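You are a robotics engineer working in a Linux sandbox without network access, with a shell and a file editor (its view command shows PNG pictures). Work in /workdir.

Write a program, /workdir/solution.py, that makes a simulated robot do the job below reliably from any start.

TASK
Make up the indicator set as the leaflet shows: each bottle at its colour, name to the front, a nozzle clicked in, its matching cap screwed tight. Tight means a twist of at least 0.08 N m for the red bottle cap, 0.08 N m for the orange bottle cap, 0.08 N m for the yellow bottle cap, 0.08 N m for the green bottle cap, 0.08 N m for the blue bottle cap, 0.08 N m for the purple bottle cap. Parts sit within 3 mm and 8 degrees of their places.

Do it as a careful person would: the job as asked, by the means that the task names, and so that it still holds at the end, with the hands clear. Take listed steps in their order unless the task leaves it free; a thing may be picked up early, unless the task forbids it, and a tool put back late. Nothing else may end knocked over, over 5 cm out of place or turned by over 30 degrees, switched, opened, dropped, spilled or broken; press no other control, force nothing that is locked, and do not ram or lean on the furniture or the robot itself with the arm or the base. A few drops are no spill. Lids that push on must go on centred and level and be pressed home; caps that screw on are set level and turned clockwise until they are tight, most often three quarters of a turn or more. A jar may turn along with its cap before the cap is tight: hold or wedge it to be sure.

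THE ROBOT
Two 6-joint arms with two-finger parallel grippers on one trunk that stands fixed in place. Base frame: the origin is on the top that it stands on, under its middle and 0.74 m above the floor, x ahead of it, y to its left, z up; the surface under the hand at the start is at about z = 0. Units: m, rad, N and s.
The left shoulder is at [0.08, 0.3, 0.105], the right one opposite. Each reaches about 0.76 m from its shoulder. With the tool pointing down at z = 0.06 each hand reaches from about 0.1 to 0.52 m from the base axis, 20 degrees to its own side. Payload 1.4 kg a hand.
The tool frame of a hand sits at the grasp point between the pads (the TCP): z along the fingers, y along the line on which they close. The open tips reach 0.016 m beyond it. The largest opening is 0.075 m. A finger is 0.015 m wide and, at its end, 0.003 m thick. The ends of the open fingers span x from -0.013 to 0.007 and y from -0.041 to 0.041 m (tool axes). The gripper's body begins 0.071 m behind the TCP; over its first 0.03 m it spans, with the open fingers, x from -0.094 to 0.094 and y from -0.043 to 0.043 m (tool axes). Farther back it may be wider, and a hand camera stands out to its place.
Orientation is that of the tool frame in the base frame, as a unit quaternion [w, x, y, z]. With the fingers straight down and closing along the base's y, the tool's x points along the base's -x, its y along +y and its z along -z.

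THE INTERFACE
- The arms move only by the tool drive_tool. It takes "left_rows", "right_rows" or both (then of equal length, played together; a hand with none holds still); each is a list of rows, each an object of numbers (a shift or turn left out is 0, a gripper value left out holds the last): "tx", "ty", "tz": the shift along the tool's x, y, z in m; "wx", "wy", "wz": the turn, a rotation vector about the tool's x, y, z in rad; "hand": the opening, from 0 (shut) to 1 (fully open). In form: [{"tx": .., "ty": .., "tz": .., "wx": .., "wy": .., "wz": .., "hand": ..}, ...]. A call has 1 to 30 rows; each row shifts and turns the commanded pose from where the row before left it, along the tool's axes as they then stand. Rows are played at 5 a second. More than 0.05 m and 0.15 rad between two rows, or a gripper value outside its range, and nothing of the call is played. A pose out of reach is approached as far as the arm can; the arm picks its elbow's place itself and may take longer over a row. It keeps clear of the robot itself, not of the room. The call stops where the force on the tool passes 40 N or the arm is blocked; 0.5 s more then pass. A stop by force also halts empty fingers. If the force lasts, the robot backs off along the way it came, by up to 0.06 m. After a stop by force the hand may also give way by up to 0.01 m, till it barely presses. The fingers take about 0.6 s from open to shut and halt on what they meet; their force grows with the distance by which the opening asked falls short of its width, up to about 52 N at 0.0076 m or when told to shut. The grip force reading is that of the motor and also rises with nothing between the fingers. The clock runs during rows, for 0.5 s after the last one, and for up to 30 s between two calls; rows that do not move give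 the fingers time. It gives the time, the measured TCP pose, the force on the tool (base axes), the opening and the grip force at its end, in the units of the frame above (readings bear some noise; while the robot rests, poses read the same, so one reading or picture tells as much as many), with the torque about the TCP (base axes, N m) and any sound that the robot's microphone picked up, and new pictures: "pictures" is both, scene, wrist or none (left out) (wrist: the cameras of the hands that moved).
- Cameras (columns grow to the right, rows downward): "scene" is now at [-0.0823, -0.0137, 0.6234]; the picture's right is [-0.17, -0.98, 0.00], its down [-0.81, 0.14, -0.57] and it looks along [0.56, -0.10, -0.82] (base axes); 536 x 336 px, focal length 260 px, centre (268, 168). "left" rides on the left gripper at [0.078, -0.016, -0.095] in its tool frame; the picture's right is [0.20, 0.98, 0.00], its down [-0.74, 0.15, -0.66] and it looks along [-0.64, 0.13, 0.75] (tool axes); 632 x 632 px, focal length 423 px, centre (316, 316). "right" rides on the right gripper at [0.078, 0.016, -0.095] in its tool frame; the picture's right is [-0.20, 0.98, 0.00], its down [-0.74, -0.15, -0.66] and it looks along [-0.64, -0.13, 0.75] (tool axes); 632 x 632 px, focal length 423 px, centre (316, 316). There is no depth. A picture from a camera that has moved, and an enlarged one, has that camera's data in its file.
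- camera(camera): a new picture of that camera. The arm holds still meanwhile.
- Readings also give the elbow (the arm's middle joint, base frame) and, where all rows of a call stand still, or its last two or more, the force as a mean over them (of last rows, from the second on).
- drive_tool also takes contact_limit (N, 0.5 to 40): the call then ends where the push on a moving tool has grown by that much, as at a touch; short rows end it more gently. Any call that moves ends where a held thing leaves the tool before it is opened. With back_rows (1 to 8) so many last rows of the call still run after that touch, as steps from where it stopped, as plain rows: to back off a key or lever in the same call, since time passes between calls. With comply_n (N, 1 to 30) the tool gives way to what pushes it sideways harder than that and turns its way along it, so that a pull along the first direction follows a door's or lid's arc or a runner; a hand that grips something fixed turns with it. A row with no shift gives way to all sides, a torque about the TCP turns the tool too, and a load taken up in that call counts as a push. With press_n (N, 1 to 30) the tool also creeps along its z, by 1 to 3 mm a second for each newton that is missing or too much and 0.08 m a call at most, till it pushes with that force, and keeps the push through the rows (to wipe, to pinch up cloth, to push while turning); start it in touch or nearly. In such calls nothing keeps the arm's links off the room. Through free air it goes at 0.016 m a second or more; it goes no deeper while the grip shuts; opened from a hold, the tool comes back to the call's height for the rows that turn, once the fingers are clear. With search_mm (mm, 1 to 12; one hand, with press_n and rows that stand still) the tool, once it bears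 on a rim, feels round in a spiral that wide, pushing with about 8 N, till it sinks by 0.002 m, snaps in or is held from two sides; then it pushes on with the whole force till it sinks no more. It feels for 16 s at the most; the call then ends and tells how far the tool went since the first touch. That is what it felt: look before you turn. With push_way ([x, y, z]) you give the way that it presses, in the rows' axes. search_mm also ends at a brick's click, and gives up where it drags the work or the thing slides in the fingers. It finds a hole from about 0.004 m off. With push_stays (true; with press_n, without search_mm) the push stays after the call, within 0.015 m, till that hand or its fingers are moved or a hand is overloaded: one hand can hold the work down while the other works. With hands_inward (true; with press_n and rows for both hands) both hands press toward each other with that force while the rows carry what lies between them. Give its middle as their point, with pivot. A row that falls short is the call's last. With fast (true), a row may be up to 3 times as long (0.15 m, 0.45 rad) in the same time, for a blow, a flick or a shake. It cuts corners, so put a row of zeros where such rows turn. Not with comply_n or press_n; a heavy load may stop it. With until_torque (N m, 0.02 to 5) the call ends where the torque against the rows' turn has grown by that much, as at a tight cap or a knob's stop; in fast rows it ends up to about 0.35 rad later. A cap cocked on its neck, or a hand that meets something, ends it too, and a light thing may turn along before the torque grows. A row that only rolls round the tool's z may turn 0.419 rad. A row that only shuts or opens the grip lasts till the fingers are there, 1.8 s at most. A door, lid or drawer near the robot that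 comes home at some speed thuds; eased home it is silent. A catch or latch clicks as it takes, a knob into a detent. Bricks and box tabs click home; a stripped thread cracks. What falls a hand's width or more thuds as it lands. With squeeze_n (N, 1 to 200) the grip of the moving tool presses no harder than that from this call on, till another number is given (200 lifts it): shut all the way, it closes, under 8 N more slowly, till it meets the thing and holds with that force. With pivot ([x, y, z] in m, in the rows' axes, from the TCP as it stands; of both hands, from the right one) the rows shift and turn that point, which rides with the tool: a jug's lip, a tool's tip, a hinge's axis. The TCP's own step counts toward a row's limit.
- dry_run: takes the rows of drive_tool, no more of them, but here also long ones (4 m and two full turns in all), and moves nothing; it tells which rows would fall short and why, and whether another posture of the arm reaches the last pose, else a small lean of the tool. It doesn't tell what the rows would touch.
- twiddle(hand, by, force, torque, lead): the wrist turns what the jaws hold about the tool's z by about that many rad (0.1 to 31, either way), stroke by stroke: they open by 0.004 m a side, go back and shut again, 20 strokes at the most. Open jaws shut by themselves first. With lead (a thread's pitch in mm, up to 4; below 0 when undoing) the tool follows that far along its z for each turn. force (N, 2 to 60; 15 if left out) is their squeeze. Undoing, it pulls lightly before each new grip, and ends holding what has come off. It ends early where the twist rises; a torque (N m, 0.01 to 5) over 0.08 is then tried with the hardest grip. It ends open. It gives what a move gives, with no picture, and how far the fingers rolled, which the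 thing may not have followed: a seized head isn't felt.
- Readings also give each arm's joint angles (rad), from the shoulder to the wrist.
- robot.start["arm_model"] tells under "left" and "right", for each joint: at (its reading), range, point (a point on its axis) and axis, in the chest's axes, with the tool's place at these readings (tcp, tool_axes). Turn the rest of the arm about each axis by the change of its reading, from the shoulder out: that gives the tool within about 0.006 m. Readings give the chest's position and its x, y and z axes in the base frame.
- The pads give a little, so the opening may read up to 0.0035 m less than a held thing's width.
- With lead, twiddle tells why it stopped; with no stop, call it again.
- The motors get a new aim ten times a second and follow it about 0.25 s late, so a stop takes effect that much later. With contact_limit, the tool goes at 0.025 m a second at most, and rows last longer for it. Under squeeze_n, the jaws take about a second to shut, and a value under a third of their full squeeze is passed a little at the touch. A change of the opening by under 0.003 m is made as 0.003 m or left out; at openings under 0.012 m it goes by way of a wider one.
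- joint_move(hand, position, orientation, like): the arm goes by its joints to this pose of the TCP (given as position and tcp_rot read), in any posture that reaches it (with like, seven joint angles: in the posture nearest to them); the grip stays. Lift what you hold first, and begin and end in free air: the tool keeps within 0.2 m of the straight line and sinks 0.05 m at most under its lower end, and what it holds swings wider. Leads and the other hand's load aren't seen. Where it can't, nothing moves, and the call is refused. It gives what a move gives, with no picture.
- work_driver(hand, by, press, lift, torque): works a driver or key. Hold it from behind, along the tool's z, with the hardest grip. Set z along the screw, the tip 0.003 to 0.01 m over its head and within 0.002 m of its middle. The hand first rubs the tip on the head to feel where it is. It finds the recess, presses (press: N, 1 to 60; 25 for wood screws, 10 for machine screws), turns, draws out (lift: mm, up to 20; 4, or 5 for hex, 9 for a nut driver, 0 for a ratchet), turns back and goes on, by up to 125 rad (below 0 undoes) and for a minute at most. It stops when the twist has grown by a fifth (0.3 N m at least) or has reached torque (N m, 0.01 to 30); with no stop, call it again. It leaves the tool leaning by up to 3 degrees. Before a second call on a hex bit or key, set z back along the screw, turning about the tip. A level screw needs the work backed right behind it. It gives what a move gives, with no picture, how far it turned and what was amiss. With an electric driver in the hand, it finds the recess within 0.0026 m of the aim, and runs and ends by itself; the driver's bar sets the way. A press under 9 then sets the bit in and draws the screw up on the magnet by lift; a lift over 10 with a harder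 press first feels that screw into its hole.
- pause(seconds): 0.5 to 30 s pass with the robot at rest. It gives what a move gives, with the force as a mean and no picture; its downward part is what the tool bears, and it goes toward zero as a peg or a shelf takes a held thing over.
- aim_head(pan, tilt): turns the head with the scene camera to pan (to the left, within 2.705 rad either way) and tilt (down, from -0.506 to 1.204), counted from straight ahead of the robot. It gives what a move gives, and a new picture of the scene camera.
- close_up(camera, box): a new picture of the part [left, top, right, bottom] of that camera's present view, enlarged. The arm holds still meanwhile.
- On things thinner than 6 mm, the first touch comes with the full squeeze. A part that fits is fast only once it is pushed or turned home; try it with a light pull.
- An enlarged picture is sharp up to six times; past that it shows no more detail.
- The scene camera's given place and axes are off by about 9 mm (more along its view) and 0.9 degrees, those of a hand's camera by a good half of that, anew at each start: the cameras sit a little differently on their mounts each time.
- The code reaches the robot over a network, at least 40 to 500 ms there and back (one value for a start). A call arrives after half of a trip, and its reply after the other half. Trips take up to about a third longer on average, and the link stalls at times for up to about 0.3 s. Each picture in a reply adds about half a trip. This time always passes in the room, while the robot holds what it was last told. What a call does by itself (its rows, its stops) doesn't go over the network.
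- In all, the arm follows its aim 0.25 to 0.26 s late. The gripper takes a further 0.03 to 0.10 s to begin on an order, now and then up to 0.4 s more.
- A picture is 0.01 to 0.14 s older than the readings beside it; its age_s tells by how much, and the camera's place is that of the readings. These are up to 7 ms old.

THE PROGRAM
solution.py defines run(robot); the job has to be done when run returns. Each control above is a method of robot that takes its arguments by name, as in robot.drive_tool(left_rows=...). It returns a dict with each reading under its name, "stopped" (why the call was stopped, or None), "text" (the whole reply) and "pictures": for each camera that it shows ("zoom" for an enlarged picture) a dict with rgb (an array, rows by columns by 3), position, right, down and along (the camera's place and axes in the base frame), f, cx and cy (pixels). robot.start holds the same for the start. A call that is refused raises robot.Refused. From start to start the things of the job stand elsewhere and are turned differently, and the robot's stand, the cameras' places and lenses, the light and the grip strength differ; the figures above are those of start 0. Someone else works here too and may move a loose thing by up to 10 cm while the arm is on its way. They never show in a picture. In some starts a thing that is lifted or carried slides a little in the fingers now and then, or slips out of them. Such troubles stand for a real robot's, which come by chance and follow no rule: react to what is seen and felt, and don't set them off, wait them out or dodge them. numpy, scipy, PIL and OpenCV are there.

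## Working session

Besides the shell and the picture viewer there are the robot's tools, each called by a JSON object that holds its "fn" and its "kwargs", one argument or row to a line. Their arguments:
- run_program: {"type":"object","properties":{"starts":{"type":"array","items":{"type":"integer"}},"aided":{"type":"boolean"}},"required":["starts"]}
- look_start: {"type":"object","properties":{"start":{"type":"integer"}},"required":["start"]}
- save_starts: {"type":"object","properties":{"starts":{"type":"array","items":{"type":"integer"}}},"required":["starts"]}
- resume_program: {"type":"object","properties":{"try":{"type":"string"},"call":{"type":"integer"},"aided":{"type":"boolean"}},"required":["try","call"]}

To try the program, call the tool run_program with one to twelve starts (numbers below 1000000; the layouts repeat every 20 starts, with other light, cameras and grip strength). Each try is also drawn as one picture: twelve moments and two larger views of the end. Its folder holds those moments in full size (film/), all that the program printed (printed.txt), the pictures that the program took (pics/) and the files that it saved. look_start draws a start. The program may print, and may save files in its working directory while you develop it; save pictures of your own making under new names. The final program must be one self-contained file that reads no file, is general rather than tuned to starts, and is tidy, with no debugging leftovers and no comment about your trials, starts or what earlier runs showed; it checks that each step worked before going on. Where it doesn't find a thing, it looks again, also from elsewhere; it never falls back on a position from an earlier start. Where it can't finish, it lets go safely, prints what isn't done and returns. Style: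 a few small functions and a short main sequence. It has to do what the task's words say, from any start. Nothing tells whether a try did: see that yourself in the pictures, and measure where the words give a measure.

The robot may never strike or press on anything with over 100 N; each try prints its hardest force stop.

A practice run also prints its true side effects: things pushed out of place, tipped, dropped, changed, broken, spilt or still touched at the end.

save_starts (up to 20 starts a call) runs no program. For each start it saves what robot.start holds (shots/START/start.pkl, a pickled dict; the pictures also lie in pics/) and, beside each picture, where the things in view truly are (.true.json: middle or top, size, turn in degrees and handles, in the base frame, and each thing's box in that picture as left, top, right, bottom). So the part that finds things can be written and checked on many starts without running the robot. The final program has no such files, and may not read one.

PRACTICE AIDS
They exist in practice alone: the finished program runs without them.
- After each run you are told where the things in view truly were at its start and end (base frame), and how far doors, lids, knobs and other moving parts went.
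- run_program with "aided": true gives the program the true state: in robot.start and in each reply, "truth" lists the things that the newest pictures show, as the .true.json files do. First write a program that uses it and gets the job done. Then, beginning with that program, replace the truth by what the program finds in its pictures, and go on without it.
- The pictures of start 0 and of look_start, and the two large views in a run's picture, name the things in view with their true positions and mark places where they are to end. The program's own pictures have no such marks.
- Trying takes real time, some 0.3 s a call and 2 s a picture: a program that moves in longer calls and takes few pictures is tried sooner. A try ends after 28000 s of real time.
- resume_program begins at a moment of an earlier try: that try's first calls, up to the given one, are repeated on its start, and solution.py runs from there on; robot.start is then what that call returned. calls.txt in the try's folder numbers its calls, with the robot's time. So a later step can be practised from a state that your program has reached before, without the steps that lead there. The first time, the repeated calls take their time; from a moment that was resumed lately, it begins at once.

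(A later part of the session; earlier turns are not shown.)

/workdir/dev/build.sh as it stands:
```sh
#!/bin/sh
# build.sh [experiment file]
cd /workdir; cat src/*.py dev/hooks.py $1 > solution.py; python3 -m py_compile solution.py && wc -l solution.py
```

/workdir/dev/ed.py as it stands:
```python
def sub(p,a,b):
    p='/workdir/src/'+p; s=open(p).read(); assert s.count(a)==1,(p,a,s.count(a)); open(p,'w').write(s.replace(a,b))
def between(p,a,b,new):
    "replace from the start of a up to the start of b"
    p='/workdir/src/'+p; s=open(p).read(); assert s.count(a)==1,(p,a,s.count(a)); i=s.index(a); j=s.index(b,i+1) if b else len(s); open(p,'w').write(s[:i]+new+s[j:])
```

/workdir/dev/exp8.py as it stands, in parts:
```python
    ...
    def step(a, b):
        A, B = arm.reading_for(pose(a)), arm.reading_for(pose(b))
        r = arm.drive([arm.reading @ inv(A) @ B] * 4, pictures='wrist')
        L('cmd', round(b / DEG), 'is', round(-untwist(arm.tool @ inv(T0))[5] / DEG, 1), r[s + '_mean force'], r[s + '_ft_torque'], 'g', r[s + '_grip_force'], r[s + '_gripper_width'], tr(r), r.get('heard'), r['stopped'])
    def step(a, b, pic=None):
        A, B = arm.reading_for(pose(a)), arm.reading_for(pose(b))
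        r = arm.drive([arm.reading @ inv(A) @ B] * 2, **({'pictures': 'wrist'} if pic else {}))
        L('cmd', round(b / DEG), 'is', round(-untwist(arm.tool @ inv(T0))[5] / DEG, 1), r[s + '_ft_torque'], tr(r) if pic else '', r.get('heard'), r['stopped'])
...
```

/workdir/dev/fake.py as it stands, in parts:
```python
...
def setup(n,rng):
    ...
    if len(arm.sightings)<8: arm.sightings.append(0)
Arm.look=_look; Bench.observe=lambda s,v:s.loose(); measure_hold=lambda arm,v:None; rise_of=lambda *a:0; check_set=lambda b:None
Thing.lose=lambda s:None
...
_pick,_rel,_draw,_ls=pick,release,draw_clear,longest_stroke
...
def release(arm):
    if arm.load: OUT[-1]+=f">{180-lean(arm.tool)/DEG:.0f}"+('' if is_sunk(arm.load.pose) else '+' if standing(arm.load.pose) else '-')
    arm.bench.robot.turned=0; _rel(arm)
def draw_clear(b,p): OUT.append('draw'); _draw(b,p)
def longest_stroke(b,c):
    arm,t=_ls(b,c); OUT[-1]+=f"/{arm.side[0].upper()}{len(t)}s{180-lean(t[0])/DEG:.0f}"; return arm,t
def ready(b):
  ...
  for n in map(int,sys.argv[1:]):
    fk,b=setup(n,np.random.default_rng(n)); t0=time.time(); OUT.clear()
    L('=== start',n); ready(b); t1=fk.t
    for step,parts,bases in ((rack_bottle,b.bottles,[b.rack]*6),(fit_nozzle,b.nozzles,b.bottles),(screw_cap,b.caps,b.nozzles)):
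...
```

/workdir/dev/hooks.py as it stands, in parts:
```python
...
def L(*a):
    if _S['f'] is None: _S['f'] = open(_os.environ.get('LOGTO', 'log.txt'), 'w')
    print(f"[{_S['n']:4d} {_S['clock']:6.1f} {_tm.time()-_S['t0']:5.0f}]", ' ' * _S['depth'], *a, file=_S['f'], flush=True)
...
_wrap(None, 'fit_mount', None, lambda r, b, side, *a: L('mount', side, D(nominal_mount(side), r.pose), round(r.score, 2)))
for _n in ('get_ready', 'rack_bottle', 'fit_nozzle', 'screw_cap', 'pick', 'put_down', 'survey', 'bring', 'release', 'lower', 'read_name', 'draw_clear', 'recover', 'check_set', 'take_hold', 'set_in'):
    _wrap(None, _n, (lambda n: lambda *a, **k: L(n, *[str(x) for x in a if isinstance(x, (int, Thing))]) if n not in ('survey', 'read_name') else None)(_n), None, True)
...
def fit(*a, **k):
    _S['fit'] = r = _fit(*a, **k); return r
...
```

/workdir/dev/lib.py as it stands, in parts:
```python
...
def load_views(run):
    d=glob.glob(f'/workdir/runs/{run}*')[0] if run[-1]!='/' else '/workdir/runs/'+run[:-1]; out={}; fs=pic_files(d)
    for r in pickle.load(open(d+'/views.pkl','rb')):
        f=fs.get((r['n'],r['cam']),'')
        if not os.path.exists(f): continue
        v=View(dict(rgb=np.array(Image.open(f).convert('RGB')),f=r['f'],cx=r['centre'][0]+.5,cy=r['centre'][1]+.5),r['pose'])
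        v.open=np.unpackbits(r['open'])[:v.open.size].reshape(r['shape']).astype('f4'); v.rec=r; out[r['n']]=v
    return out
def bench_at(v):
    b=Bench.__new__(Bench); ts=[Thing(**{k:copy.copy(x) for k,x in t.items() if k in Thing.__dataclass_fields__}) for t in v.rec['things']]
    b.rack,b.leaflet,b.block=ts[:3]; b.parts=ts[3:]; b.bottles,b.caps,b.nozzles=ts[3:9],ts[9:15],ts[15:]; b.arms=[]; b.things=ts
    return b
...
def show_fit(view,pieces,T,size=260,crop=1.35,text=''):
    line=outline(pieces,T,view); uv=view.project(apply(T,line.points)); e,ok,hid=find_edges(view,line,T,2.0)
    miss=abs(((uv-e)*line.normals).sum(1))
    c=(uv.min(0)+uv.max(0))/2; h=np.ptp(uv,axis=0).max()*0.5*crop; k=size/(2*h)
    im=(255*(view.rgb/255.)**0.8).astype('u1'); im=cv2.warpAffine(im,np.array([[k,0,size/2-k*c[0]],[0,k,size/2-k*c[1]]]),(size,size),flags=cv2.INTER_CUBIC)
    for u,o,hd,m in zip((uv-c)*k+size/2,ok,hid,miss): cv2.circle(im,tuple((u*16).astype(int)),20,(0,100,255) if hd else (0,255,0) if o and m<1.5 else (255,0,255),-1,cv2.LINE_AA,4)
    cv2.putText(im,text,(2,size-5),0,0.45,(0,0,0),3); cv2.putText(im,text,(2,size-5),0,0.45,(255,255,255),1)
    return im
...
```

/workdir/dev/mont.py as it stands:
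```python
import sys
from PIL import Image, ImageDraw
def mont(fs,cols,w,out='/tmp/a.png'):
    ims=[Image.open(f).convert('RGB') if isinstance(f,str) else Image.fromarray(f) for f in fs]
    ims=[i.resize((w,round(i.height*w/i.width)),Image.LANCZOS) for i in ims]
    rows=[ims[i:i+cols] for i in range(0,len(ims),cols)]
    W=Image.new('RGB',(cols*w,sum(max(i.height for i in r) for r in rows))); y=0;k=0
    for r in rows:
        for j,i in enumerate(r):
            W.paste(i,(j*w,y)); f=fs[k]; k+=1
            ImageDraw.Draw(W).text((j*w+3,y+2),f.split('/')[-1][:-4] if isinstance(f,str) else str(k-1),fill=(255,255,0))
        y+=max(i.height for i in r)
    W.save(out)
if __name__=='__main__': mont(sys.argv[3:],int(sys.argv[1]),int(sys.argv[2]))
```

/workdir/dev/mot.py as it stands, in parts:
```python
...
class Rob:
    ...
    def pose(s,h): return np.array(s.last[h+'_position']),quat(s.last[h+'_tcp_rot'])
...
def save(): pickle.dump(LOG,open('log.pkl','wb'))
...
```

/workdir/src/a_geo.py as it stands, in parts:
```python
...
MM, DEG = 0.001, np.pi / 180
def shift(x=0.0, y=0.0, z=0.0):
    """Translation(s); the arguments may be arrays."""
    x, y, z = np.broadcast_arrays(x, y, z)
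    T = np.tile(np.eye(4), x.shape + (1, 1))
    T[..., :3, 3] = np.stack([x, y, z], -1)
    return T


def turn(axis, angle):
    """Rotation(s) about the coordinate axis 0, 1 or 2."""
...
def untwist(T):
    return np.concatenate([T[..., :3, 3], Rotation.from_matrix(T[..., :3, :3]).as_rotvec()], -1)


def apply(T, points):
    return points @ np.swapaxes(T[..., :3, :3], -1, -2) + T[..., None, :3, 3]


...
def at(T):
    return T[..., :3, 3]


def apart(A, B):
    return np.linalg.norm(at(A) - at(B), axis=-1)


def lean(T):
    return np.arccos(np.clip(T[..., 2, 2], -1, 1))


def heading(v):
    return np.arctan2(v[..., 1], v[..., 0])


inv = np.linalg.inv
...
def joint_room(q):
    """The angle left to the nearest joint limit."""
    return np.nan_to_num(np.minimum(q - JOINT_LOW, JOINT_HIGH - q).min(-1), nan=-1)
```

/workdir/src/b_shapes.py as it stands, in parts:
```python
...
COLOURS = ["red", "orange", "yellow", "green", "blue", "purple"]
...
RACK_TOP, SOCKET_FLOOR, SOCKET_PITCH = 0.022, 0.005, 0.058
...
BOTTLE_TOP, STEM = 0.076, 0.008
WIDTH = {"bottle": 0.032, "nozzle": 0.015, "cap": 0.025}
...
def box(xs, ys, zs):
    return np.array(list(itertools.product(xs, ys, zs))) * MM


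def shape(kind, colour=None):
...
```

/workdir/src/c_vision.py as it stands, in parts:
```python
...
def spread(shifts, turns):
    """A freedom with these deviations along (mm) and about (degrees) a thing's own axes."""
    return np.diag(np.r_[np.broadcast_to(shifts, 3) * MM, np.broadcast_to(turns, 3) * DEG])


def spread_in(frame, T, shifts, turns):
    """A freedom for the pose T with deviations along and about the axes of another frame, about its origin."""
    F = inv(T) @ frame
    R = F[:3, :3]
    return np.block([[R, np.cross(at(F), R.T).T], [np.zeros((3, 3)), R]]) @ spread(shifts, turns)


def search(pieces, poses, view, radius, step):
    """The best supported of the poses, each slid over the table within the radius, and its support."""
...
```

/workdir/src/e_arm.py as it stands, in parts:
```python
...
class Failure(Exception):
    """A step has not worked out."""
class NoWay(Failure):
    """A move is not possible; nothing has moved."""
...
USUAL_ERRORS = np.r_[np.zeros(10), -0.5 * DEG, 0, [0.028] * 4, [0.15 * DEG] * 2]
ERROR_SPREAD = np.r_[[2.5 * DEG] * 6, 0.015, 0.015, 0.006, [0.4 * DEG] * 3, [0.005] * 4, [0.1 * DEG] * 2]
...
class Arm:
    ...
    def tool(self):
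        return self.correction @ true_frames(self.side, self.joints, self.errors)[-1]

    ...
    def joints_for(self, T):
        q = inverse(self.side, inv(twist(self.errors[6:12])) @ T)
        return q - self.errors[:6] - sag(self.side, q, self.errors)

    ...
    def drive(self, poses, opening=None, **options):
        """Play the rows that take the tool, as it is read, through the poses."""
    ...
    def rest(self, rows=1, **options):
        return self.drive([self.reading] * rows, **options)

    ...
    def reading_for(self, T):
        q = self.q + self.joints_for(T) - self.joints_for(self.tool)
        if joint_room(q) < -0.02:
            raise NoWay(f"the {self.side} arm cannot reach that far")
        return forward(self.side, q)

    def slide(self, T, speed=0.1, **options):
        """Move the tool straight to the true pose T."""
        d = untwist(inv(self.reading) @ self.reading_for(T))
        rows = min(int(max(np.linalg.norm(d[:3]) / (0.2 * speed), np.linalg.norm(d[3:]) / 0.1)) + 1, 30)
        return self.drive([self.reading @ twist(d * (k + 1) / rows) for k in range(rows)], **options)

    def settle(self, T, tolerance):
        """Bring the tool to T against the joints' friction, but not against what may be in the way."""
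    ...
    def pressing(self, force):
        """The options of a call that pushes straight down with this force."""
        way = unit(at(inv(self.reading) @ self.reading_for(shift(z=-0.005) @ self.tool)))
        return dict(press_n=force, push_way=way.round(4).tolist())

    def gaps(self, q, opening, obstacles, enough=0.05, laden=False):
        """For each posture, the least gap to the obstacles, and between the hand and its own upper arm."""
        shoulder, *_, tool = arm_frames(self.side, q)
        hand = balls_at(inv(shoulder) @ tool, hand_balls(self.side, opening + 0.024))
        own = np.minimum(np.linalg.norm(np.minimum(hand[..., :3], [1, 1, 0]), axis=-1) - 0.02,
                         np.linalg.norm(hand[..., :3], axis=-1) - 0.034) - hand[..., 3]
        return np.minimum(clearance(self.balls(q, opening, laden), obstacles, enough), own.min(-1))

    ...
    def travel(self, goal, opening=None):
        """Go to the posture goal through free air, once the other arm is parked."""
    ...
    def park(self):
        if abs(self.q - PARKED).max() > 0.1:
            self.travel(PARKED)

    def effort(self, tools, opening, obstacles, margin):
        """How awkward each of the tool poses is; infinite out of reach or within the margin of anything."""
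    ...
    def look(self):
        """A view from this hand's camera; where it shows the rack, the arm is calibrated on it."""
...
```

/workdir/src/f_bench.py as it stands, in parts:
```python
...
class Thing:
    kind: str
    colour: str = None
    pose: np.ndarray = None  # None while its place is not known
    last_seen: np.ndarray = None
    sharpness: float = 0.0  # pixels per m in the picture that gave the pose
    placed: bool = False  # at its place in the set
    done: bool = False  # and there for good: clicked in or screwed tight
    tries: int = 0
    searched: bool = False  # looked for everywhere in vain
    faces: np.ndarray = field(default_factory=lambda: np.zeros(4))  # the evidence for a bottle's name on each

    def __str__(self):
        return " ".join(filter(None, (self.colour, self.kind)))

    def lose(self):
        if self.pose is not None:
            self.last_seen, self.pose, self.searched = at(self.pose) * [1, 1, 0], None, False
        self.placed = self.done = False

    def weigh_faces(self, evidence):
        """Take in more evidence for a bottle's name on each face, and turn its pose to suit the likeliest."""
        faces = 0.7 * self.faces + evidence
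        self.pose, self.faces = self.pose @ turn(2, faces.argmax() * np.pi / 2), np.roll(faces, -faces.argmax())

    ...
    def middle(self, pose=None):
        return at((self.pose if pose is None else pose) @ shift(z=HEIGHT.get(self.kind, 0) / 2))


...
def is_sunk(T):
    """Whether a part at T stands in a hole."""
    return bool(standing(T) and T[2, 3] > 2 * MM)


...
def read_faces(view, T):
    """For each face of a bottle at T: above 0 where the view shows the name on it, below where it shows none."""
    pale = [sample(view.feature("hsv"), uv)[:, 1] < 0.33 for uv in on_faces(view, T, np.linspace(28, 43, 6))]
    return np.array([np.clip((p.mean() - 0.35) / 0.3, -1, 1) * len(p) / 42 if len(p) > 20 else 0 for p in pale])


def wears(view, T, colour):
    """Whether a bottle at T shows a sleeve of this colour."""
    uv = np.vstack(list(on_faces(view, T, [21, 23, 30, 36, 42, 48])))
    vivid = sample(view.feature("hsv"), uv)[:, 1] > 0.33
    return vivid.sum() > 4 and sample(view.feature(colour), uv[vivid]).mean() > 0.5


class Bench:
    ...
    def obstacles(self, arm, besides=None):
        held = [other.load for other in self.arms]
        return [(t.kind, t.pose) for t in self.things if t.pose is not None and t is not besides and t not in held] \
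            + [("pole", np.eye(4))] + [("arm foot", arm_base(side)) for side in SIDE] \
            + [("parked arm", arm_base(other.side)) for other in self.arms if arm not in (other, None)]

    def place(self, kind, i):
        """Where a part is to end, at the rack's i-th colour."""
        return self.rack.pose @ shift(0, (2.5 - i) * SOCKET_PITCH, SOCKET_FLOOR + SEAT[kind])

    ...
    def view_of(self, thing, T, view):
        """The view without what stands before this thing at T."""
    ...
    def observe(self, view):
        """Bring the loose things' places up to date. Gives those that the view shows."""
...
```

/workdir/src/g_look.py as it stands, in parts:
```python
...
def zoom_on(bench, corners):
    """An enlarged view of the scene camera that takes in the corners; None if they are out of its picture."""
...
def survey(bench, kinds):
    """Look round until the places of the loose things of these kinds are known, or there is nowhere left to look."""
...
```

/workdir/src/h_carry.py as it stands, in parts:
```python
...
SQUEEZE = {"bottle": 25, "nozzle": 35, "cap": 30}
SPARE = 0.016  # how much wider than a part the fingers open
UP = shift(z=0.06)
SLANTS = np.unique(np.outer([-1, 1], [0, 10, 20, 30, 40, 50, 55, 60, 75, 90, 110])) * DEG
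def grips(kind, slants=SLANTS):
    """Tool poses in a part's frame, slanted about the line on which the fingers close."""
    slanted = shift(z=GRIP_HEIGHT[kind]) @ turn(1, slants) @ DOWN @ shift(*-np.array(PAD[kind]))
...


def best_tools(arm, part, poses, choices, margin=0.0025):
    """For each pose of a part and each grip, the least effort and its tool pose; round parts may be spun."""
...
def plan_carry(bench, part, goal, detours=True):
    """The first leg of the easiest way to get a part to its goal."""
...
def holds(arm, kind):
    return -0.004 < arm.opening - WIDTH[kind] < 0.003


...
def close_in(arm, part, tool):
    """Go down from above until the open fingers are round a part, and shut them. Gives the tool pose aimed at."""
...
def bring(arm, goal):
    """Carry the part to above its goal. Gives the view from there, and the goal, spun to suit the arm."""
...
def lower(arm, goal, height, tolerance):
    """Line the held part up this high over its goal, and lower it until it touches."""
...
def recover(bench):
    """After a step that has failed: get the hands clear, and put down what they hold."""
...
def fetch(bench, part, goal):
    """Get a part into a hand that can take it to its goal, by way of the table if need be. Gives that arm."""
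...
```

```bash
cd /workdir && cat > src/i_steps.py <<'EOF'


# ---------------------------------------------------------------- the leaflet's steps

# How far above its final place a part meets the rim that it has to enter, and below what height it is surely in.
ENTRY = {"bottle": RACK_TOP - SOCKET_FLOOR, "nozzle": STEM, "cap": 0.012}
INSIDE = {"bottle": 0.005, "nozzle": -STEM, "cap": 0.0095}
SEATING_FORCE = {"bottle": 8, "nozzle": 25, "cap": 5}
TWIST, TURN_STEP = 0.2, 7.5 * DEG  # N m on a cap, well over what makes it tight; its turn from row to row


def rise_of(bench, part, view):
    """How far above its place the view shows a part: infinite if it is askew or not there, None if hidden."""
    view, pieces = bench.view_of(part, part.pose, view), part.pieces(True)
    T, _ = search(pieces, shift(z=np.arange(0, 11, 2) * MM) @ part.pose, view, 0, 2 * MM)
    found = fit(pieces, T, [view], spread([0.8, 0.8, 3], [3, 3, 3]), 3 * MM)
    if found.shown > 0.4:
        return (at(found.pose) - at(part.pose))[2] if found.score > 0.45 and lean(found.pose) < 8 * DEG else np.inf


def feel_in(bench, arm, goal, reach):
    """Lower the held part to its place, feeling this far (mm) round for the way in. Whether it has gone in."""
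    part, clicks = arm.load, bench.clicks
    lower(arm, goal, ENTRY[part.kind] + 0.005, 0.0009)
    touched = part.pose[2, 3] - goal[2, 3]
    if bench.clicks == clicks and touched > INSIDE[part.kind]:
        arm.rest(2, search_mm=reach, **arm.pressing(SEATING_FORCE[part.kind]))
    return bench.clicks > clicks or -0.008 < part.pose[2, 3] - goal[2, 3] < max(INSIDE[part.kind], touched - 0.003)


def set_in(bench, part, goal):
    """Fetch a part and set it into or onto its place. Gives the arm that has done it."""
    arm = fetch(bench, part, goal)
    for reach in (4, 7, 7):
        _, goal = bring(arm, goal)
        if not holds(arm, part.kind):
            raise Failure(f"the {part} has slid in the fingers")
        if feel_in(bench, arm, goal, reach):
            release(arm)
            part.pose, part.placed = goal, True
            return arm
        arm.slide(UP @ goal @ inv(arm.hold), 0.04)
    raise Failure(f"the {part} does not go into its place")


def take_hold(arm, part, tool):
    """Grip a part at its place in the set."""
    arm.travel(arm.joints_for(UP @ tool), WIDTH[part.kind] + SPARE)
    arm.look()
    close_in(arm, part, tool)
    if not holds(arm, part.kind):
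        part.lose()
        raise Failure(f"the {part} is not in its place")


def rack_bottle(bench, i):
    bottle = bench.bottles[i]
    arm = set_in(bench, bottle, bench.place("bottle", i))
    bottle.done = (rise_of(bench, bottle, arm.look()) or 0) < 0.006
    if not bottle.done:
        bottle.lose()
        raise Failure(f"the {bottle} does not stand in its socket")


def share_out_nozzles(bench):
    """Give each open bottle a nozzle, so that as many as can be go straight from their places."""
    def cost(nozzle, goal):
        if nozzle.pose is None:
            return 20
        return min(plan_carry(bench, nozzle, goal, False).cost, 6) - 9 * (apart(nozzle.pose, goal) < 0.015)

    wanted = [i for i, nozzle in enumerate(bench.nozzles) if not nozzle.placed]
    loose = [bench.nozzles[i] for i in wanted]
    costs = [[cost(nozzle, bench.place("nozzle", i)) - 0.1 * i * nozzle.tries for nozzle in loose] for i in wanted]
    for i, k in zip(wanted, linear_sum_assignment(costs)[1]):
        bench.nozzles[i] = loose[k]


def press_home(bench, nozzle):
    """Push on a nozzle that is in its neck but has not clicked, with a higher grip. Whether it is home."""
    offers = [(arm, *best_tools(arm, nozzle, nozzle.pose[None], grips("nozzle", SLANTS[8:-8]))) for arm in bench.arms]
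    arm, costs, tools = min(offers, key=lambda offer: offer[1].min())
    if np.isinf(costs.min()):
        raise NoWay("there is no room to push the nozzle home")
    take_hold(arm, nozzle, shift(z=0.004) @ tools[0, costs.argmin()])
    clicks = bench.clicks
    arm.rest(2, search_mm=3, **arm.pressing(30))
    release(arm)
    return bench.clicks > clicks or (rise_of(bench, nozzle, arm.look()) or np.inf) < 0.003


def fit_nozzle(bench, i):
    nozzles, clicks = bench.nozzles, bench.clicks
    if not nozzles[i].placed:
        survey(bench, ("block", "nozzle"))
        share_out_nozzles(bench)
        set_in(bench, nozzles[i], bench.place("nozzle", i))
    nozzles[i].done = bench.clicks > clicks or press_home(bench, nozzles[i])
    if not nozzles[i].done:
        nozzles[i].lose()
        raise Failure("the nozzle has not clicked in")


def longest_stroke(bench, cap):
    """The arm that can turn a cap the farthest in one grip, and the tool poses of that clockwise stroke."""
    offers = []
    for arm, grip in itertools.product(bench.arms, grips("cap", SLANTS[8:-8])):
        tools = shift(z=2 * MM) @ cap.pose @ turn(2, -np.arange(96) * TURN_STEP) @ grip
        costs = arm.effort(tools, WIDTH["cap"] + SPARE, bench.obstacles(arm, cap), 0.003)
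        costs += arm.effort(UP @ tools, WIDTH["cap"] + SPARE, bench.obstacles(arm, cap), 0.008)
        costs[joint_room(arm.joints_for(tools)) < 0.1] = np.inf
        for run in np.ma.clump_unmasked(np.ma.masked_invalid(costs)):
            gain = len(tools[run][:31]) - 4 * costs[run].mean() - 3 * apart(arm.tool, cap.pose)
            offers += [(gain, arm, tools[run][:31])] * (len(tools[run]) > 5)
    if not offers:
        raise NoWay(f"there is no room to turn the {cap}")
    return max(offers, key=lambda offer: offer[0])[1:]


def stroke(arm, tools):
    """Turn the gripped cap along the tool poses until it resists. Gives the pose reached, and whether it resists."""
    level = shift(z=arm.tool[2, 3] - tools[0, 2, 3])
    reply = arm.drive([arm.reading_for(level @ T) for T in tools[1:]], until_torque=TWIST, **arm.pressing(3))
    reached = np.linalg.norm(tools[:, :3, :3] - arm.tool[:3, :3], axis=(1, 2)).argmin()
    return reached, "torque" in (reply["stopped"] or "")


def turn_cap(arm, cap, tools, most):
    """Turn a cap stroke by stroke, by this much or until it also resists a fresh grip. Whether it does resist."""
    take_hold(arm, cap, tools[0])
    way, resisted = -np.sign(untwist(tools[1] @ inv(tools[0]))[5]), False
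    while True:
        reached, resists = stroke(arm, tools)
        most, cap.turned = most - max(reached, 4) * TURN_STEP, cap.turned + way * reached * TURN_STEP
        if most < 0 or (resisted and resists and reached <= 3):
            release(arm)
            return most >= 0
        resisted = resists
        arm.rest(opening=WIDTH["cap"] + SPARE)
        arm.drive([arm.reading_for(T) for T in tools[reached::-1][:30]])
        arm.settle(tools[0], 0.001)
        arm.rest(opening=0, squeeze_n=SQUEEZE["cap"])


def screw_cap(bench, i):
    cap = bench.caps[i]
    if not cap.placed:
        set_in(bench, cap, bench.place("cap", i))
        cap.turned = 0
    arm, tools = longest_stroke(bench, cap)
    resists = turn_cap(arm, cap, tools, 8 * np.pi)
    rise = rise_of(bench, cap, arm.look())
    cap.done = resists and (cap.turned > 3 * np.pi or (rise or np.inf) < 0.002)
    if not cap.done and cap.tries % 2:  # it is cocked: undo it, to set it on afresh
        turn_cap(arm, cap, tools[::-1], min(cap.turned, 4 * np.pi) + np.pi / 2)
        cap.lose()
    if not cap.done:
        raise Failure(f"the {cap} has not screwed down")


def check_bottles(bench):
    """Look the rack over from the head. A bottle that is missing, or faces the wrong way, is to be done again."""
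    view = zoom_on(bench, apply(bench.rack.pose, box([-50, 30], [-190, 190], [0, 120])))
    rack = bench.rack.pose
    found = fit(bench.rack.pieces(), rack, [bench.view_of(bench.rack, rack, view)], spread_in(view.pose, rack, 3, 0.3))
    view.pose = rack @ inv(found.pose) @ view.pose
    for bottle, nozzle in zip(bench.bottles, bench.nozzles):
        if not bottle.done or nozzle.placed:
            continue
        if rise_of(bench, bottle, view) == np.inf and not wears(view, bottle.pose, bottle.colour):
            bottle.lose()
        elif read_faces(bench.view_of(bottle, bottle.pose, view), bottle.pose)[0] < -0.5:
            bottle.placed = bottle.done = False
            bottle.weigh_faces([-3, 0, 0, 0])


def work_through(bench, step, parts, bases):
    """Do a step at each colour whose base is ready, trying again where it fails."""
    for _ in range(5):
        wanted = [i for i in range(6) if bases[i].done and not parts[i].done]
        for i in wanted:
            try:
                step(bench, i)
            except Failure as failure:
                print(f"Trouble at {COLOURS[i]}: {failure}.")
                parts[i].tries += 1
                for arm in bench.arms:
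                    arm.shunned += [arm.q] * bool(arm.tool[2, 3] < 0.17)
                recover(bench)
        if wanted and not all(nozzle.placed for nozzle in bench.nozzles):
            with suppress(Failure):
                check_bottles(bench)


def finish(bench):
    """Let go of what is still held, get the hands clear and tell what is not done."""
    for arm in bench.arms:
        with suppress(Failure):
            if arm.load:
                arm.slide(shift(z=-arm.load.pose[2, 3]) @ arm.tool, 0.025, contact_limit=4)
                release(arm)
        with suppress(Failure):
            arm.park()
    undone = [f"{colour} {part.kind}" for parts in (bench.bottles, bench.nozzles, bench.caps)
              for colour, part in zip(COLOURS, parts) if not part.done]
    print("Not done: " + ", ".join(undone) + "." if undone else "The indicator set is made up.")
EOF
cat > /tmp/e.py <<'EOF'
exec(open('/workdir/dev/ed.py').read())
sub('f_bench.py','    tries: int = 0\n','    tries: int = 0\n    turned: float = 0.0  # how far a cap has been screwed on\n')
EOF
python3 /tmp/e.py; sed -i "s/'check_set'/'check_bottles', 'press_home', 'feel_in'/" dev/hooks.py; sed -i 's/check_set=lambda/check_bottles=lambda/' dev/fake.py; sh dev/build.sh; python3 dev/fake.py 16 9 2>&1 | cut -c1-600
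```

```text
1800 solution.py
16 | rL10>10+ oL0>0+ yL0>0+ gL10>10+ gR0>0+ bL10>10+ bR10>10+ pL0>0+ pR0>0+ | nL0>0 nR0>0 nR0>0 nR0>0 nR10>10 nR10>10 | rR10t>10/L31s0 oR0t>0/R31s0 yR0t>0/R31s0 gR0t>0- gR40t>35+ gR0t>0/R25s0 bR0t>0- bR40t>35+ bR0t>0/R19s10 pR10t>10/R7s10 t 1139 calls 586 cpu 51 
9 | rL10>10+ oL0>0+ yL10>10+ gL0>0+ gR0>0+ bL0>0+ bR0>0+ pR10>10+ | nL10>10 nR10>10 nR10>10 nR10>10 nR0>0 nR0>0 | rR0t>0- rR30t>45+ rL0t>0/L23s10 oR0t>0/R22s10 yR35t>40+ yR0t>0/R25s10 gR0t>0/R31s0 bR0t>0- bR30t>45+ bR0t>0/R31s0 pR0t>0/R31s0 t 1108 calls 550 cpu 30 
```

```bash
cd /workdir && cat > /tmp/t.py <<'EOF'
import sys; sys.argv=['x']; __name__='f'
exec(open('/workdir/dev/fake.py').read())
for n in range(20):
    fk,b=setup(n,np.random.default_rng(n)); print(n,(at(b.place('cap',0))*1e3).round(),(at(b.place('cap',5))*1e3).round())
fk,b=setup(16,np.random.default_rng(16))
for i in range(6):
    for k,ps in (('bottle',b.bottles),('cap',b.caps),('nozzle',b.nozzles)): ps[i].pose=b.place(k,i); ps[i].placed=True
cap=b.caps[5]
for arm in b.arms:
  for sl in (-30,-20,-10,0,10,20,30):
    grip=grips('cap',np.array([sl*DEG]))[0]
    tools = shift(z=2 * MM) @ cap.pose @ turn(2, -np.arange(48) * TURN_STEP) @ grip
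    s=''
    for T in tools:
        q=arm.joints_for(T); ob=b.obstacles(arm,cap)
        if joint_room(q)<0.1: c='j'
        elif arm.gaps(q[None],0.041,[])[0]<0.003: c='s'
        elif arm.gaps(q[None],0.041,ob)[0]<0.003: c=[k[0].upper() for k,p in ob if arm.gaps(q[None],0.041,[(k,p)])[0]<0.003][0]
        elif np.isinf(arm.effort((UP@T)[None],0.041,ob,0.008)[0]): c='u'
        elif np.isinf(arm.effort(T[None],0.041,ob,0.003)[0]): c='e'
        else: c='.'
        s+=c
    print(arm.side,'%4d'%sl,s)
EOF
python3 /tmp/t.py
```

```text
0 [229. -17.  69.] [ 228. -307.   69.]
1 [279.  82.  69.] [ 281. -208.   69.]
2 [279.  84.  69.] [ 276. -206.   69.]
3 [279.  35.  69.] [ 277. -255.   69.]
4 [279.  82.  69.] [ 280. -208.   69.]
5 [280. 134.  69.] [ 277. -156.   69.]
6 [278.  82.  69.] [ 280. -208.   69.]
7 [279.  82.  69.] [ 279. -208.   69.]
8 [278.  83.  69.] [ 281. -207.   69.]
9 [278.  32.  69.] [ 276. -258.   69.]
10 [228.  32.  69.] [ 225. -258.   69.]
11 [230. 134.  69.] [ 226. -156.   69.]
12 [228.  84.  69.] [ 226. -206.   69.]
13 [279.  82.  69.] [ 279. -208.   69.]
14 [280.  83.  69.] [ 279. -207.   69.]
15 [280. 134.  69.] [ 280. -156.   69.]
16 [176.  30.  69.] [ 179. -260.   69.]
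17 [231.  35.  69.] [ 229. -255.   69.]
18 [227. 183.  69.] [ 230. -107.   69.]
19 [229.  84.  69.] [ 228. -206.   69.]
left  -30 jjjjjjjjjjjjjjjjjjjjjjjjjjjjjjjjjjjjjjjjjjjjjjjj
left  -20 jjjjjjjjjjjjjjjjjjjjjjjjjjjjjjjjjjjjjjjjjjjjjjjj
left  -10 jjjjjjjjjjjjjjjjjjjjjjjjjjjjjjjjjjjjjjjjjjjjjjjj
left    0 jjjjjjjjjjjjjjjjjjjjjjjjjjjjjjjjjjjjjjjjjjjjjjjj
left   10 jjjjjjjjjjjjjjjjjjjjjjjjjjjjjjjjjjjjjjjjjjjjjjjj
left   20 jjjjjjjjjjjjjjjjjjjjjjjjjjjjjjjjjjjjjjjjjjjjjjjj
left   30 jjjjjjjjjjjjjjjjjjjjjjjjjjjjjjjjjjjjjjjjjjjjjjjj
right  -30 sA...uuujjjjjjjjjjjjjjjjjjjjjjjjjjjjuuuuAsssssss
right  -20 A....uuuuuujjjjjjjjjjjjjjjjjjjjjjjuuuuu..AAsssss
right  -10 .....uuuuuuuujjjjjjjjjjjjjjjjjjuuuuuuuuu....ss..
right    0 uuuuuuuuuuuuuuuujjjjjjjjjjjjjuuuuuuuuuuuuuuuuuuu
right   10 uuuuuuuuuuuuuuuuAjjjjjjjjjjsuuCCCCuuuuuCCCCuuuuu
right   20 uuuuuuuuuuuuuuusssjjjjjjjjsssCCCCCCCCCCCCCCCuuuu
right   30 jjjjjjuuuuuuuusssjjjjjjjjjjjssCCCCCCCCjjjjjjjjjj
```

```bash
cd /workdir && cat > /tmp/e.py <<'EOF'
exec(open('/workdir/dev/ed.py').read())
between('i_steps.py','def longest_stroke(','def stroke(','''def longest_stroke(bench, cap, way):
    """The arm that can turn a cap the farthest in one grip (way 1 is clockwise), and that stroke's tool poses."""
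    offers, opening = [], WIDTH["cap"] + SPARE
    for arm, grip in itertools.product(bench.arms, grips("cap", SLANTS[8:-8])):
        tools = shift(z=2 * MM) @ cap.pose @ turn(2, -way * np.arange(96) * TURN_STEP) @ grip
        costs = arm.effort(tools, opening, bench.obstacles(arm, cap), 0.003)
        costs[joint_room(arm.joints_for(tools)) < 0.1] = np.inf
        for start in np.flatnonzero(np.isfinite(arm.effort(UP @ tools[:48], opening, bench.obstacles(arm, cap), 0.008))):
            run = list(itertools.takewhile(np.isfinite, costs[start:start + 31]))
            if len(run) > 5:
                gain = len(run) - 6 * np.mean(run) - 3 * apart(arm.tool, cap.pose)
                offers.append((gain, arm, tools[start:start + len(run)]))
    if not offers:
        raise NoWay(f"there is no room to turn the {cap}")
    return max(offers, key=lambda offer: offer[0])[1:]


''')
between('i_steps.py','def turn_cap(','    if not cap.done:\n        raise','''def turn_cap(bench, cap, angle):
    """Turn a cap clockwise, stroke by stroke, by the angle or until it also resists a fresh grip.
    Gives whether it has resisted, and the view of it afterwards."""
    arm, tools = longest_stroke(bench, cap, np.sign(angle))
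    take_hold(arm, cap, tools[0])
    left, resisted = abs(angle), False
    while True:
        reached, resists = stroke(arm, tools)
        left -= max(reached, 4) * TURN_STEP
        cap.turned += np.sign(angle) * reached * TURN_STEP
        arm.rest(opening=WIDTH["cap"] + SPARE)
        arm.drive([arm.reading_for(T) for T in tools[reached::-1][:30]])
        tight = resisted and resists and reached <= 3
        if tight or left < 0:
            arm.slide(UP @ tools[0], 0.08)
            return tight, arm.look()
        resisted = resists
        arm.settle(tools[0], 0.001)
        arm.rest(opening=0, squeeze_n=SQUEEZE["cap"])


def screw_cap(bench, i):
    cap = bench.caps[i]
    if not cap.placed:
        set_in(bench, cap, bench.place("cap", i))
        cap.turned = 0
    tight, view = turn_cap(bench, cap, 8 * np.pi)
    cap.done = tight and (cap.turned > 3 * np.pi or (rise_of(bench, cap, view) or np.inf) < 0.002)
    if not cap.done and cap.tries % 2:  # it is cocked: undo it, to set it on afresh
        turn_cap(bench, cap, -min(cap.turned, 4 * np.pi) - np.pi / 2)
        cap.lose()
''')
EOF
python3 /tmp/e.py; python3 - <<'EOF'
s=open('/workdir/dev/fake.py').read()
s=s.replace('''def longest_stroke(b,c):
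    arm,t=_ls(b,c);''','''def longest_stroke(b,c,w):
    b.robot.turned=0; arm,t=_ls(b,c,w);''')
s=s.replace("fk,b=setup(n,np.random.default_rng(n)); t0","fk,b=setup(n%20,np.random.default_rng(n)); t0")
s=s.replace("    L('=== start',n);","    for a in b.arms: a.errors=USUAL_ERRORS+ERROR_SPREAD*np.random.default_rng([n,a.side=='left']).normal(0,0.7,18)*(n>=20)\n    L('=== start',n);")
open('/workdir/dev/fake.py','w').write(s)
EOF
sh dev/build.sh; (python3 dev/fake.py 16 36 56 76 20 40 > /tmp/f1.txt 2>&1 & python3 dev/fake.py 30 50 37 38 39 23 > /tmp/f2.txt 2>&1; wait); cat /tmp/f1.txt /tmp/f2.txt | uniq | cut -c1-500
```

```text
1803 solution.py
16 | rL10>10+ oL0>0+ yL0>0+ gL10>10+ gR0>0+ bL10>10+ bR10>10+ pL0>0+ pR0>0+ | nL0>0 nR0>0 nR0>0 nR0>0 nR10>10 nR10>10 | rR10t>10/R31s0 oR0t>0/R31s0 yR0t>0/R31s0 gR0t>0- gR40t>35+ gR0t>0/R29s0 bR0t>0- bR40t>35+ bR0t>0/R25s10 pR10t>10/R15s10 t 1102 calls 544 cpu 51 
36 | rL10>10+ oL0>0+ yL10>10+ gL10>10+ gR0>0+ bL20>20+ bL0>0+ bR0>0+ pL0>0+ pR0>0+ | nL10>10 nR10>10 nR10>10 nR10>10 nR10>10 nR10>10 | rR10t>10/L31s0 oR0t>0/R31s0 yR0t>0/R31s0 gR0t>0- gR30t>45+ gR0t>0/R26s10 bR0t>0- bR40t>35+ bR10t>10/R23s10 pR10t>10/R14s10 t 1127 calls 562 cpu 51 
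56 | rL10>10+ oL0>0+ yL0>0+ gL10>10+ gR0>0+ bL10>10+ bR0>0+ pL0>0+ pR0>0+ | nL0>0 nR0>0 nR0>0 nR0>0 nR10>10 nR10>10 | rR0t>0/R31s0 oR0t>0/R31s0 yR0t>0/R31s0 gR0t>0- gR40t>36+ gR0t>0/R27s0 bR0t>0- bR40t>35+ bR10t>10/R24s10 pR10t>10/R18s10 t 1098 calls 541 cpu 55 
76 | rL10>10+ oR0>0+ yL10>10+ gL10>10+ gR0>0+ bR20>20+ pL0>0+ pR0>0+ | nR0>0 nR0>0 nR0>0 nR0>0 nR0>0 nR10>10 | rR0t>0/R31s0 oR0t>0/R31s0 yR0t>0/R31s0 gR0t>0- gR40t>35+ gR0t>0/R31s0 bR0t>0- bR40t>35+ bR0t>0/R26s0 pR0t>0/R15s10 t 1079 calls 529 cpu 51 
20 | rL0>0+ oL10>10+ yL20>20+ gL0>0+ gR0>0+ bL40>40+ bR0>0+ pR20>20+ | nR10>10 nR0>0 nR0>0 nR0>0 nR10>10 nR10>10 | rR0t>0/R31s0 oR0t>0/R31s0 yR20t>20/R31s0 gR0t>0- gR35t>40+ gR0t>0/R30s0 bR0t>0/R26s10 pR40t>35+ pR0t>0/R26s10 t 1058 calls 510 cpu 29 
40 | rL0>0+ oL10>10+ yL20>20+ gL0>0+ gR0>0+ bL40>40+ bR0>0+ pR10>10+ | nR0>0 nR0>0 nR0>0 nR0>0 nR0>0 nR0>0 | rR0t>0/R31s0 oR0t>0/R31s0 yR20>20/R31s0 gR0t>0- gR35t>40+ gR0t>0/R31s0 bR0t>0/R27s0 pR40t>35+ pR0t>0/R27s0 t 1039 calls 504 cpu 28 
30 | rL10>10+ oL0>0+ yL10>10+ gL0>0+ gR0>0+ bL0>0+ bR0>0+ pL0>0+ pR0>0+ | nR0t>0- nR30t>45+ nL0t>0 drawt nL0t>0- nL35t>40+ nL10t>10 nR0>0 nR0>0 nR0>0 nR10>10 | rR10t>10/L31s0 oR10t>10/R31s0 draw yR0t>0/R31s0 gR40t>35+ gR0t>0/R31s0 bR0t>0- bR35t>40+ bR0t>0/R28s0 pR0t>0/R26s10 t 1225 calls 597 cpu 45 
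50 | rL10>10+ oL0>0+ yL10>10+ gL0>0+ gR0>0+ bL0>0+ bR0>0+ pL0>0+ pR0>0+ | nL0>0 nR0t>0- nR30t>45+ nR10t>10 drawt nL0t>0- nL35t>40+ nR10t>10 nR10>10 nR10>10 nR10>10 | rR10t>10/L31s0 oR10t>10/L31s0 draw yR0t>0/R31s0 gR40t>35+ gR0t>0/R26s10 bR0t>0- bR35t>40+ bR0t>0/R25s10 pR10t>10/R23s10 t 1233 calls 605 cpu 45 
37 | rL0>0+ oL0>0+ yL0>0+ gL0>0+ gR0>0+ bL0>0+ bR0>0+ pL0>0+ pR0>0+ | nL0t>0- nL35t>40+ nL0t>0 nR10>10 nR0>0 nR0>0 nR0>0 nR0>0 | rR40t>36+ rL0t>0/L31s0 oR0t>0/R31s0 yR0t>0- yR35t>40+ yR0t>0/R31s0 gR0t>0/R31s0 bR35t>40+ bR0t>0/R31s0 pR0t>0/R31s0 t 1157 calls 571 cpu 37 
38 | rL0>0+ oL0>0+ yL0>0+ gL0>0+ bL0>0+ pL20>20+ | nL0>0 nL0>0 nL0>0 nL10>10 nR0t>0- nR35t>41+ nR0t>0 nR0>0 | rR0t>0+ rL0t>0/L31s0 oR20t>20/L31s0 yR40t>35+ yR10t>10/L31s0 gR0t>0/R31s0 bR0t>0/R31s0 pR0t>0/R31s0 t 1042 calls 507 cpu 27 
39 | rL0>0+ oL0>0+ yL0>0+ gL10>10+ bL0>0+ bR0>0+ pL0>0+ pR0>0+ | nL0>0 draw nR0t>0- nL20t>20- nL30t>45+ nL0t>0 nL40t>36+ nL10t>10 nR10>10 nR10>10 nR10>10 | rR10t>10/L31s0 oR0t>0- oR30t>45+ oL0t>0/L31s0 yR40t>35+ yR0t>0/R31s0 gR0t>0/R28s0 bR0t>0/R26s10 pR10t>10/R25s10 t 1190 calls 585 cpu 41 
23 | rL0>0+ oL0>0+ yL10>10+ gL20>20+ bL30>30+ bR0>0+ pR20>20+ | nR40t>35+ nL0t>0 nR10>10 nR10>10 nR10>10 nR10>10 nR10>10 | rR10t>10/L31s0 oR40t>35+ oR10t>10/R23s10 yR10t>10/R25s10 gR10t>10/R25s10 bR40t>35+ bR10t>10/R25s10 pR10t>10/R25s10 t 1061 calls 526 cpu 26 
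```

```bash
cd /workdir && grep -E "FAIL (pick|set_in)" runs/023_start27/log.txt | cut -c1-110 | uniq -f3 | head -30; cat > /tmp/t.py <<'EOF'
import sys; sys.path.insert(0,'/workdir/dev')
from lib import *
V=load_views('023_start27/')
print([(n,v.rec['cam'][0]) for n,v in V.items() if n>400][:70])
EOF
python3 /tmp/t.py
```

```text
[ 310  614.7  1044]    FAIL set_in the nozzle does not go into its place
[ 414  815.6  1377]    FAIL set_in the nozzle has not stayed in its place
[ 442  866.8  1448]     FAIL pick the nozzle is not where it was
[ 442  866.8  1448]    FAIL set_in the nozzle is not where it was
[ 453  887.7  1478]     FAIL pick the nozzle is not where it was
[ 453  887.7  1478]    FAIL set_in the nozzle is not where it was
[ 464  907.7  1509]     FAIL pick the nozzle is not where it was
[ 464  907.7  1509]    FAIL set_in the nozzle is not where it was
[ 475  925.8  1539]     FAIL pick the nozzle is not where it was
[ 475  925.8  1539]    FAIL set_in the nozzle is not where it was
[ 571 1165.4  1947]    FAIL set_in the orange cap has not stayed in its place
[ 748 1524.2  2428]     FAIL pick the green cap is not where it was
[ 748 1524.2  2428]    FAIL set_in the green cap is not where it was
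[ 836 1688.8  2676]     FAIL pick the green cap is not where it was
[ 836 1688.8  2676]    FAIL set_in the green cap is not where it was
[ 857 1723.8  2731]     FAIL pick the green cap is not where it was
[ 857 1723.8  2731]    FAIL set_in the green cap is not where it was
[ 875 1751.6  2774]     FAIL pick the green cap is not where it was
[ 875 1751.6  2774]    FAIL set_in the green cap is not where it was
[ 882 1765.7  2795]     FAIL pick the green cap is not where it was
[ 882 1765.7  2795]    FAIL set_in the green cap is not where it was
[ 988 1987.3  3129]    FAIL set_in the nozzle cannot be gripped where it is
[ 988 1987.3  3129]    FAIL set_in the nozzle is not to be found
[ 990 1993.3  3140]    FAIL set_in the nozzle cannot be gripped where it is
[ 990 1993.3  3140]    FAIL set_in the nozzle is not to be found
[ 991 1993.3  3147]    FAIL set_in the nozzle cannot be gripped where it is
[ 991 1993.3  3147]    FAIL set_in the nozzle is not to be found
[ 992 1993.3  3153]    FAIL set_in the nozzle cannot be gripped where it is
[ 992 1993.3  3153]    FAIL set_in the nozzle is not to be found
[ 993 1993.3  3159]    FAIL set_in the nozzle cannot be gripped where it is
[(403, 'r'), (414, 'r'), (416, 'z'), (418, 'r'), (420, 'r'), (422, 'z'), (424, 'r'), (430, 'r'), (439, 'r'), (442, 'r'), (445, 'z'), (447, 'r'), (449, 'r'), (451, 'z'), (453, 'r'), (456, 'z'), (458, 'r'), (460, 'r'), (462, 'z'), (464, 'r'), (467, 'z'), (469, 'r'), (471, 'r'), (473, 'z'), (475, 'r'), (478, 'z'), (481, 'r'), (490, 'r'), (498, 'r'), (511, 'r'), (518, 'r'), (522, 'l'), (551, 'l'), (554, 'r'), (563, 'r'), (571, 'r'), (574, 'l'), (576, 'l'), (578, 'z'), (579, 'z'), (580, 'z'), (581, 'z'), (582, 'z'), (583, 'z'), (585, 'l'), (587, 'l'), (589, 'l'), (591, 'l'), (593, 'l'), (595, 'l'), (597, 'l'),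 (599, 'l'), (602, 'r'), (604, 'r'), (607, 'l'), (610, 'r'), (613, 'l'), (615, 'l'), (618, 'r'), (621, 'l'), (624, 'r'), (626, 'r'), (628, 'r'), (630, 'r'), (633, 'l'), (635, 'l'), (637, 'l'), (640, 'r'), (643, 'l'), (646, 'r')]
```

```bash
cd /workdir && cat > /tmp/t.py <<'EOF'
import sys; sys.path.insert(0,'/workdir/dev')
from lib import *
V=load_views('023_start27/')
ims=[]
for n in (414,416,418,420,422,439,442,447,748,836,857,875):
    v=V[n]; b=bench_at(v)
    if n<700:
        t=next(x for x in b.nozzles if not x.placed or (n==414 and x is b.nozzles[5])) if n!=414 else b.nozzles[5]
        if n>=439: t=b.nozzles[5]
        t.lose()
    else: t=b.caps[3]
    t0=time.time(); seen=b.observe(v)
    print(n,[ (str(x),(at(x.pose)*1e3).round(),round(lean(x.pose)/DEG)) for x in seen if x.kind==t.kind and (n<700 or x is t)],round(time.time()-t0,1))
    T=t.pose if t.pose is not None else b.place('nozzle',5)@shift(z=0.005)
    ims.append(show_fit(v,t.pieces(is_sunk(T)),T,text=f'{n} {t.pose is not None}',crop=2.2))
Image.fromarray(np.vstack([np.hstack(ims[i:i+4]) for i in range(0,12,4)])).save('/tmp/a.png')
EOF
python3 /tmp/t.py
```

```text
414 [('nozzle', array([352., -84.,   8.]), 0)] 1.7
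416 [('nozzle', array([354., -85.,   8.]), 0), ('nozzle', array([ 340., -250.,    7.]), 90)] 1.9
418 [] 1.5
420 [('nozzle', array([352., -85.,   8.]), 0)] 2.6
422 [('nozzle', array([354., -85.,   8.]), 0), ('nozzle', array([ 293., -220.,   78.]), 0)] 1.0
439 [] 2.7
442 [] 2.0
447 [] 2.2
748 [('green cap', array([ 481., -428.,    0.]), 0)] 1.8
836 [] 1.6
857 [] 1.4
875 [] 1.7
```

View /tmp/a.png

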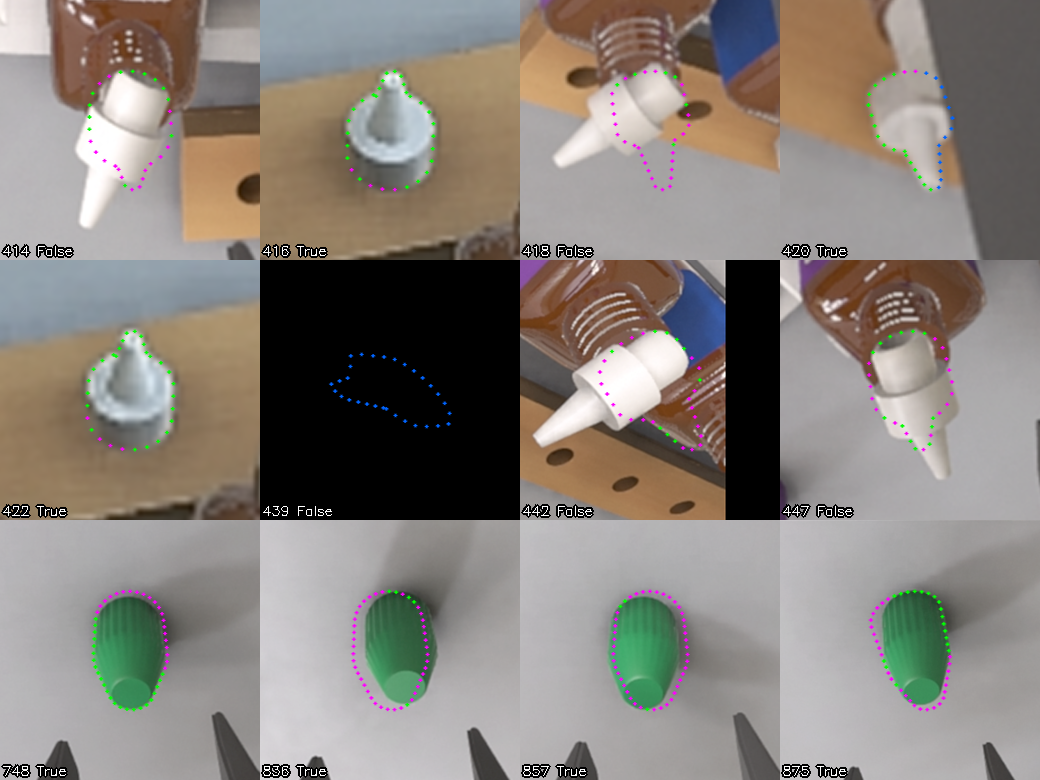

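```bash
cd /workdir && cat > /tmp/t.py <<'EOF'
import sys; sys.path.insert(0,'/workdir/dev')
from lib import *
V=load_views('023_start27/')
for n in (748,836,857,875):
    v=V[n]; b=bench_at(v); t=b.caps[3]; T0=t.pose; sight=t.middle()-at(v.pose)
    for dz in (0,-0.007,-0.014):
        T,s=search(t.pieces(),[shift(*sight*dz/sight[2])@T0],v,0.012,0.0024)
        f=fit(t.pieces(),T,[v],spread_in(shift(*t.middle(T)),T,[5,5,4],[0,0,12]),0.0036)
        f2=fit(t.pieces(),T,[v],spread_in(shift(*t.middle(T)),T,[5,5,8],[0,0,12]),0.006)
        print(n,dz,round(s,2),round(f.score,2),(at(f.pose)*1e3).round(1),round(f2.score,2),(at(f2.pose)*1e3).round(1), 'cam z',v.pose[2,3].round(3))
# the cocked nozzle, from several views
vs=[V[n] for n in (414,418,442,447)]; b=bench_at(vs[0]); G=b.place('nozzle',5); pcs=shape('nozzle')
best=max((fit(pcs,G@shift(0.004,0,z)@turn(2,a*DEG)@turn(1,l*DEG),vs,spread(4,15),0.005) for a in range(0,360,45) for l in (10,25) for z in (0.005,0.009)),key=lambda f:f.score)
print(best.score,(at(inv(G)@best.pose)*1e3).round(1),lean(best.pose)/DEG,heading(best.pose[:3,2])/DEG)
EOF
python3 /tmp/t.py
```

```text
748 0 0.8 0.62 [ 481.6 -428.    -1.6] 0.78 [ 483.8 -429.1   -4.6] cam z 0.163
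748 -0.007 0.99 0.84 [ 485.4 -429.9   -6.8] 0.84 [ 485.4 -429.9   -6.7] cam z 0.163
748 -0.014 0.98 0.64 [ 488.2 -431.6  -12.9] 0.67 [ 487.7 -431.4  -11.9] cam z 0.163
836 0 0.7 0.53 [ 483.8 -426.1   -0.9] 0.53 [ 483.9 -426.5   -1.6] cam z 0.167
836 -0.007 0.96 0.8 [ 485.3 -430.9   -7.5] 0.87 [ 485.3 -431.    -7.7] cam z 0.167
836 -0.014 0.96 0.67 [ 485.8 -433.5  -12.7] 0.71 [ 485.7 -433.2  -12. ] cam z 0.167
857 0 0.96 0.6 [ 482.6 -430.4   -1.5] 0.96 [ 485.  -430.1   -6.4] cam z 0.163
857 -0.007 1.0 0.96 [ 485.3 -430.1   -6.9] 0.98 [ 485.3 -430.1   -6.9] cam z 0.163
857 -0.014 1.0 0.71 [ 490.  -429.1  -12.7] 0.76 [ 489.3 -429.3  -11.9] cam z 0.163
875 0 0.75 0.44 [ 468.6 -425.4   12.3] 0.42 [ 468.8 -425.4   12. ] cam z 0.144
875 -0.007 0.89 0.6 [ 472.8 -426.8    5.2] 0.62 [ 473.1 -426.9    4.9] cam z 0.144
875 -0.014 0.76 0.49 [ 476.5 -428.2   -0.8] 0.49 [ 476.6 -428.2   -0.4] cam z 0.144
0.4296875 [3.9 0.2 4.7] 23.529271866820157 -134.1853646927559
```

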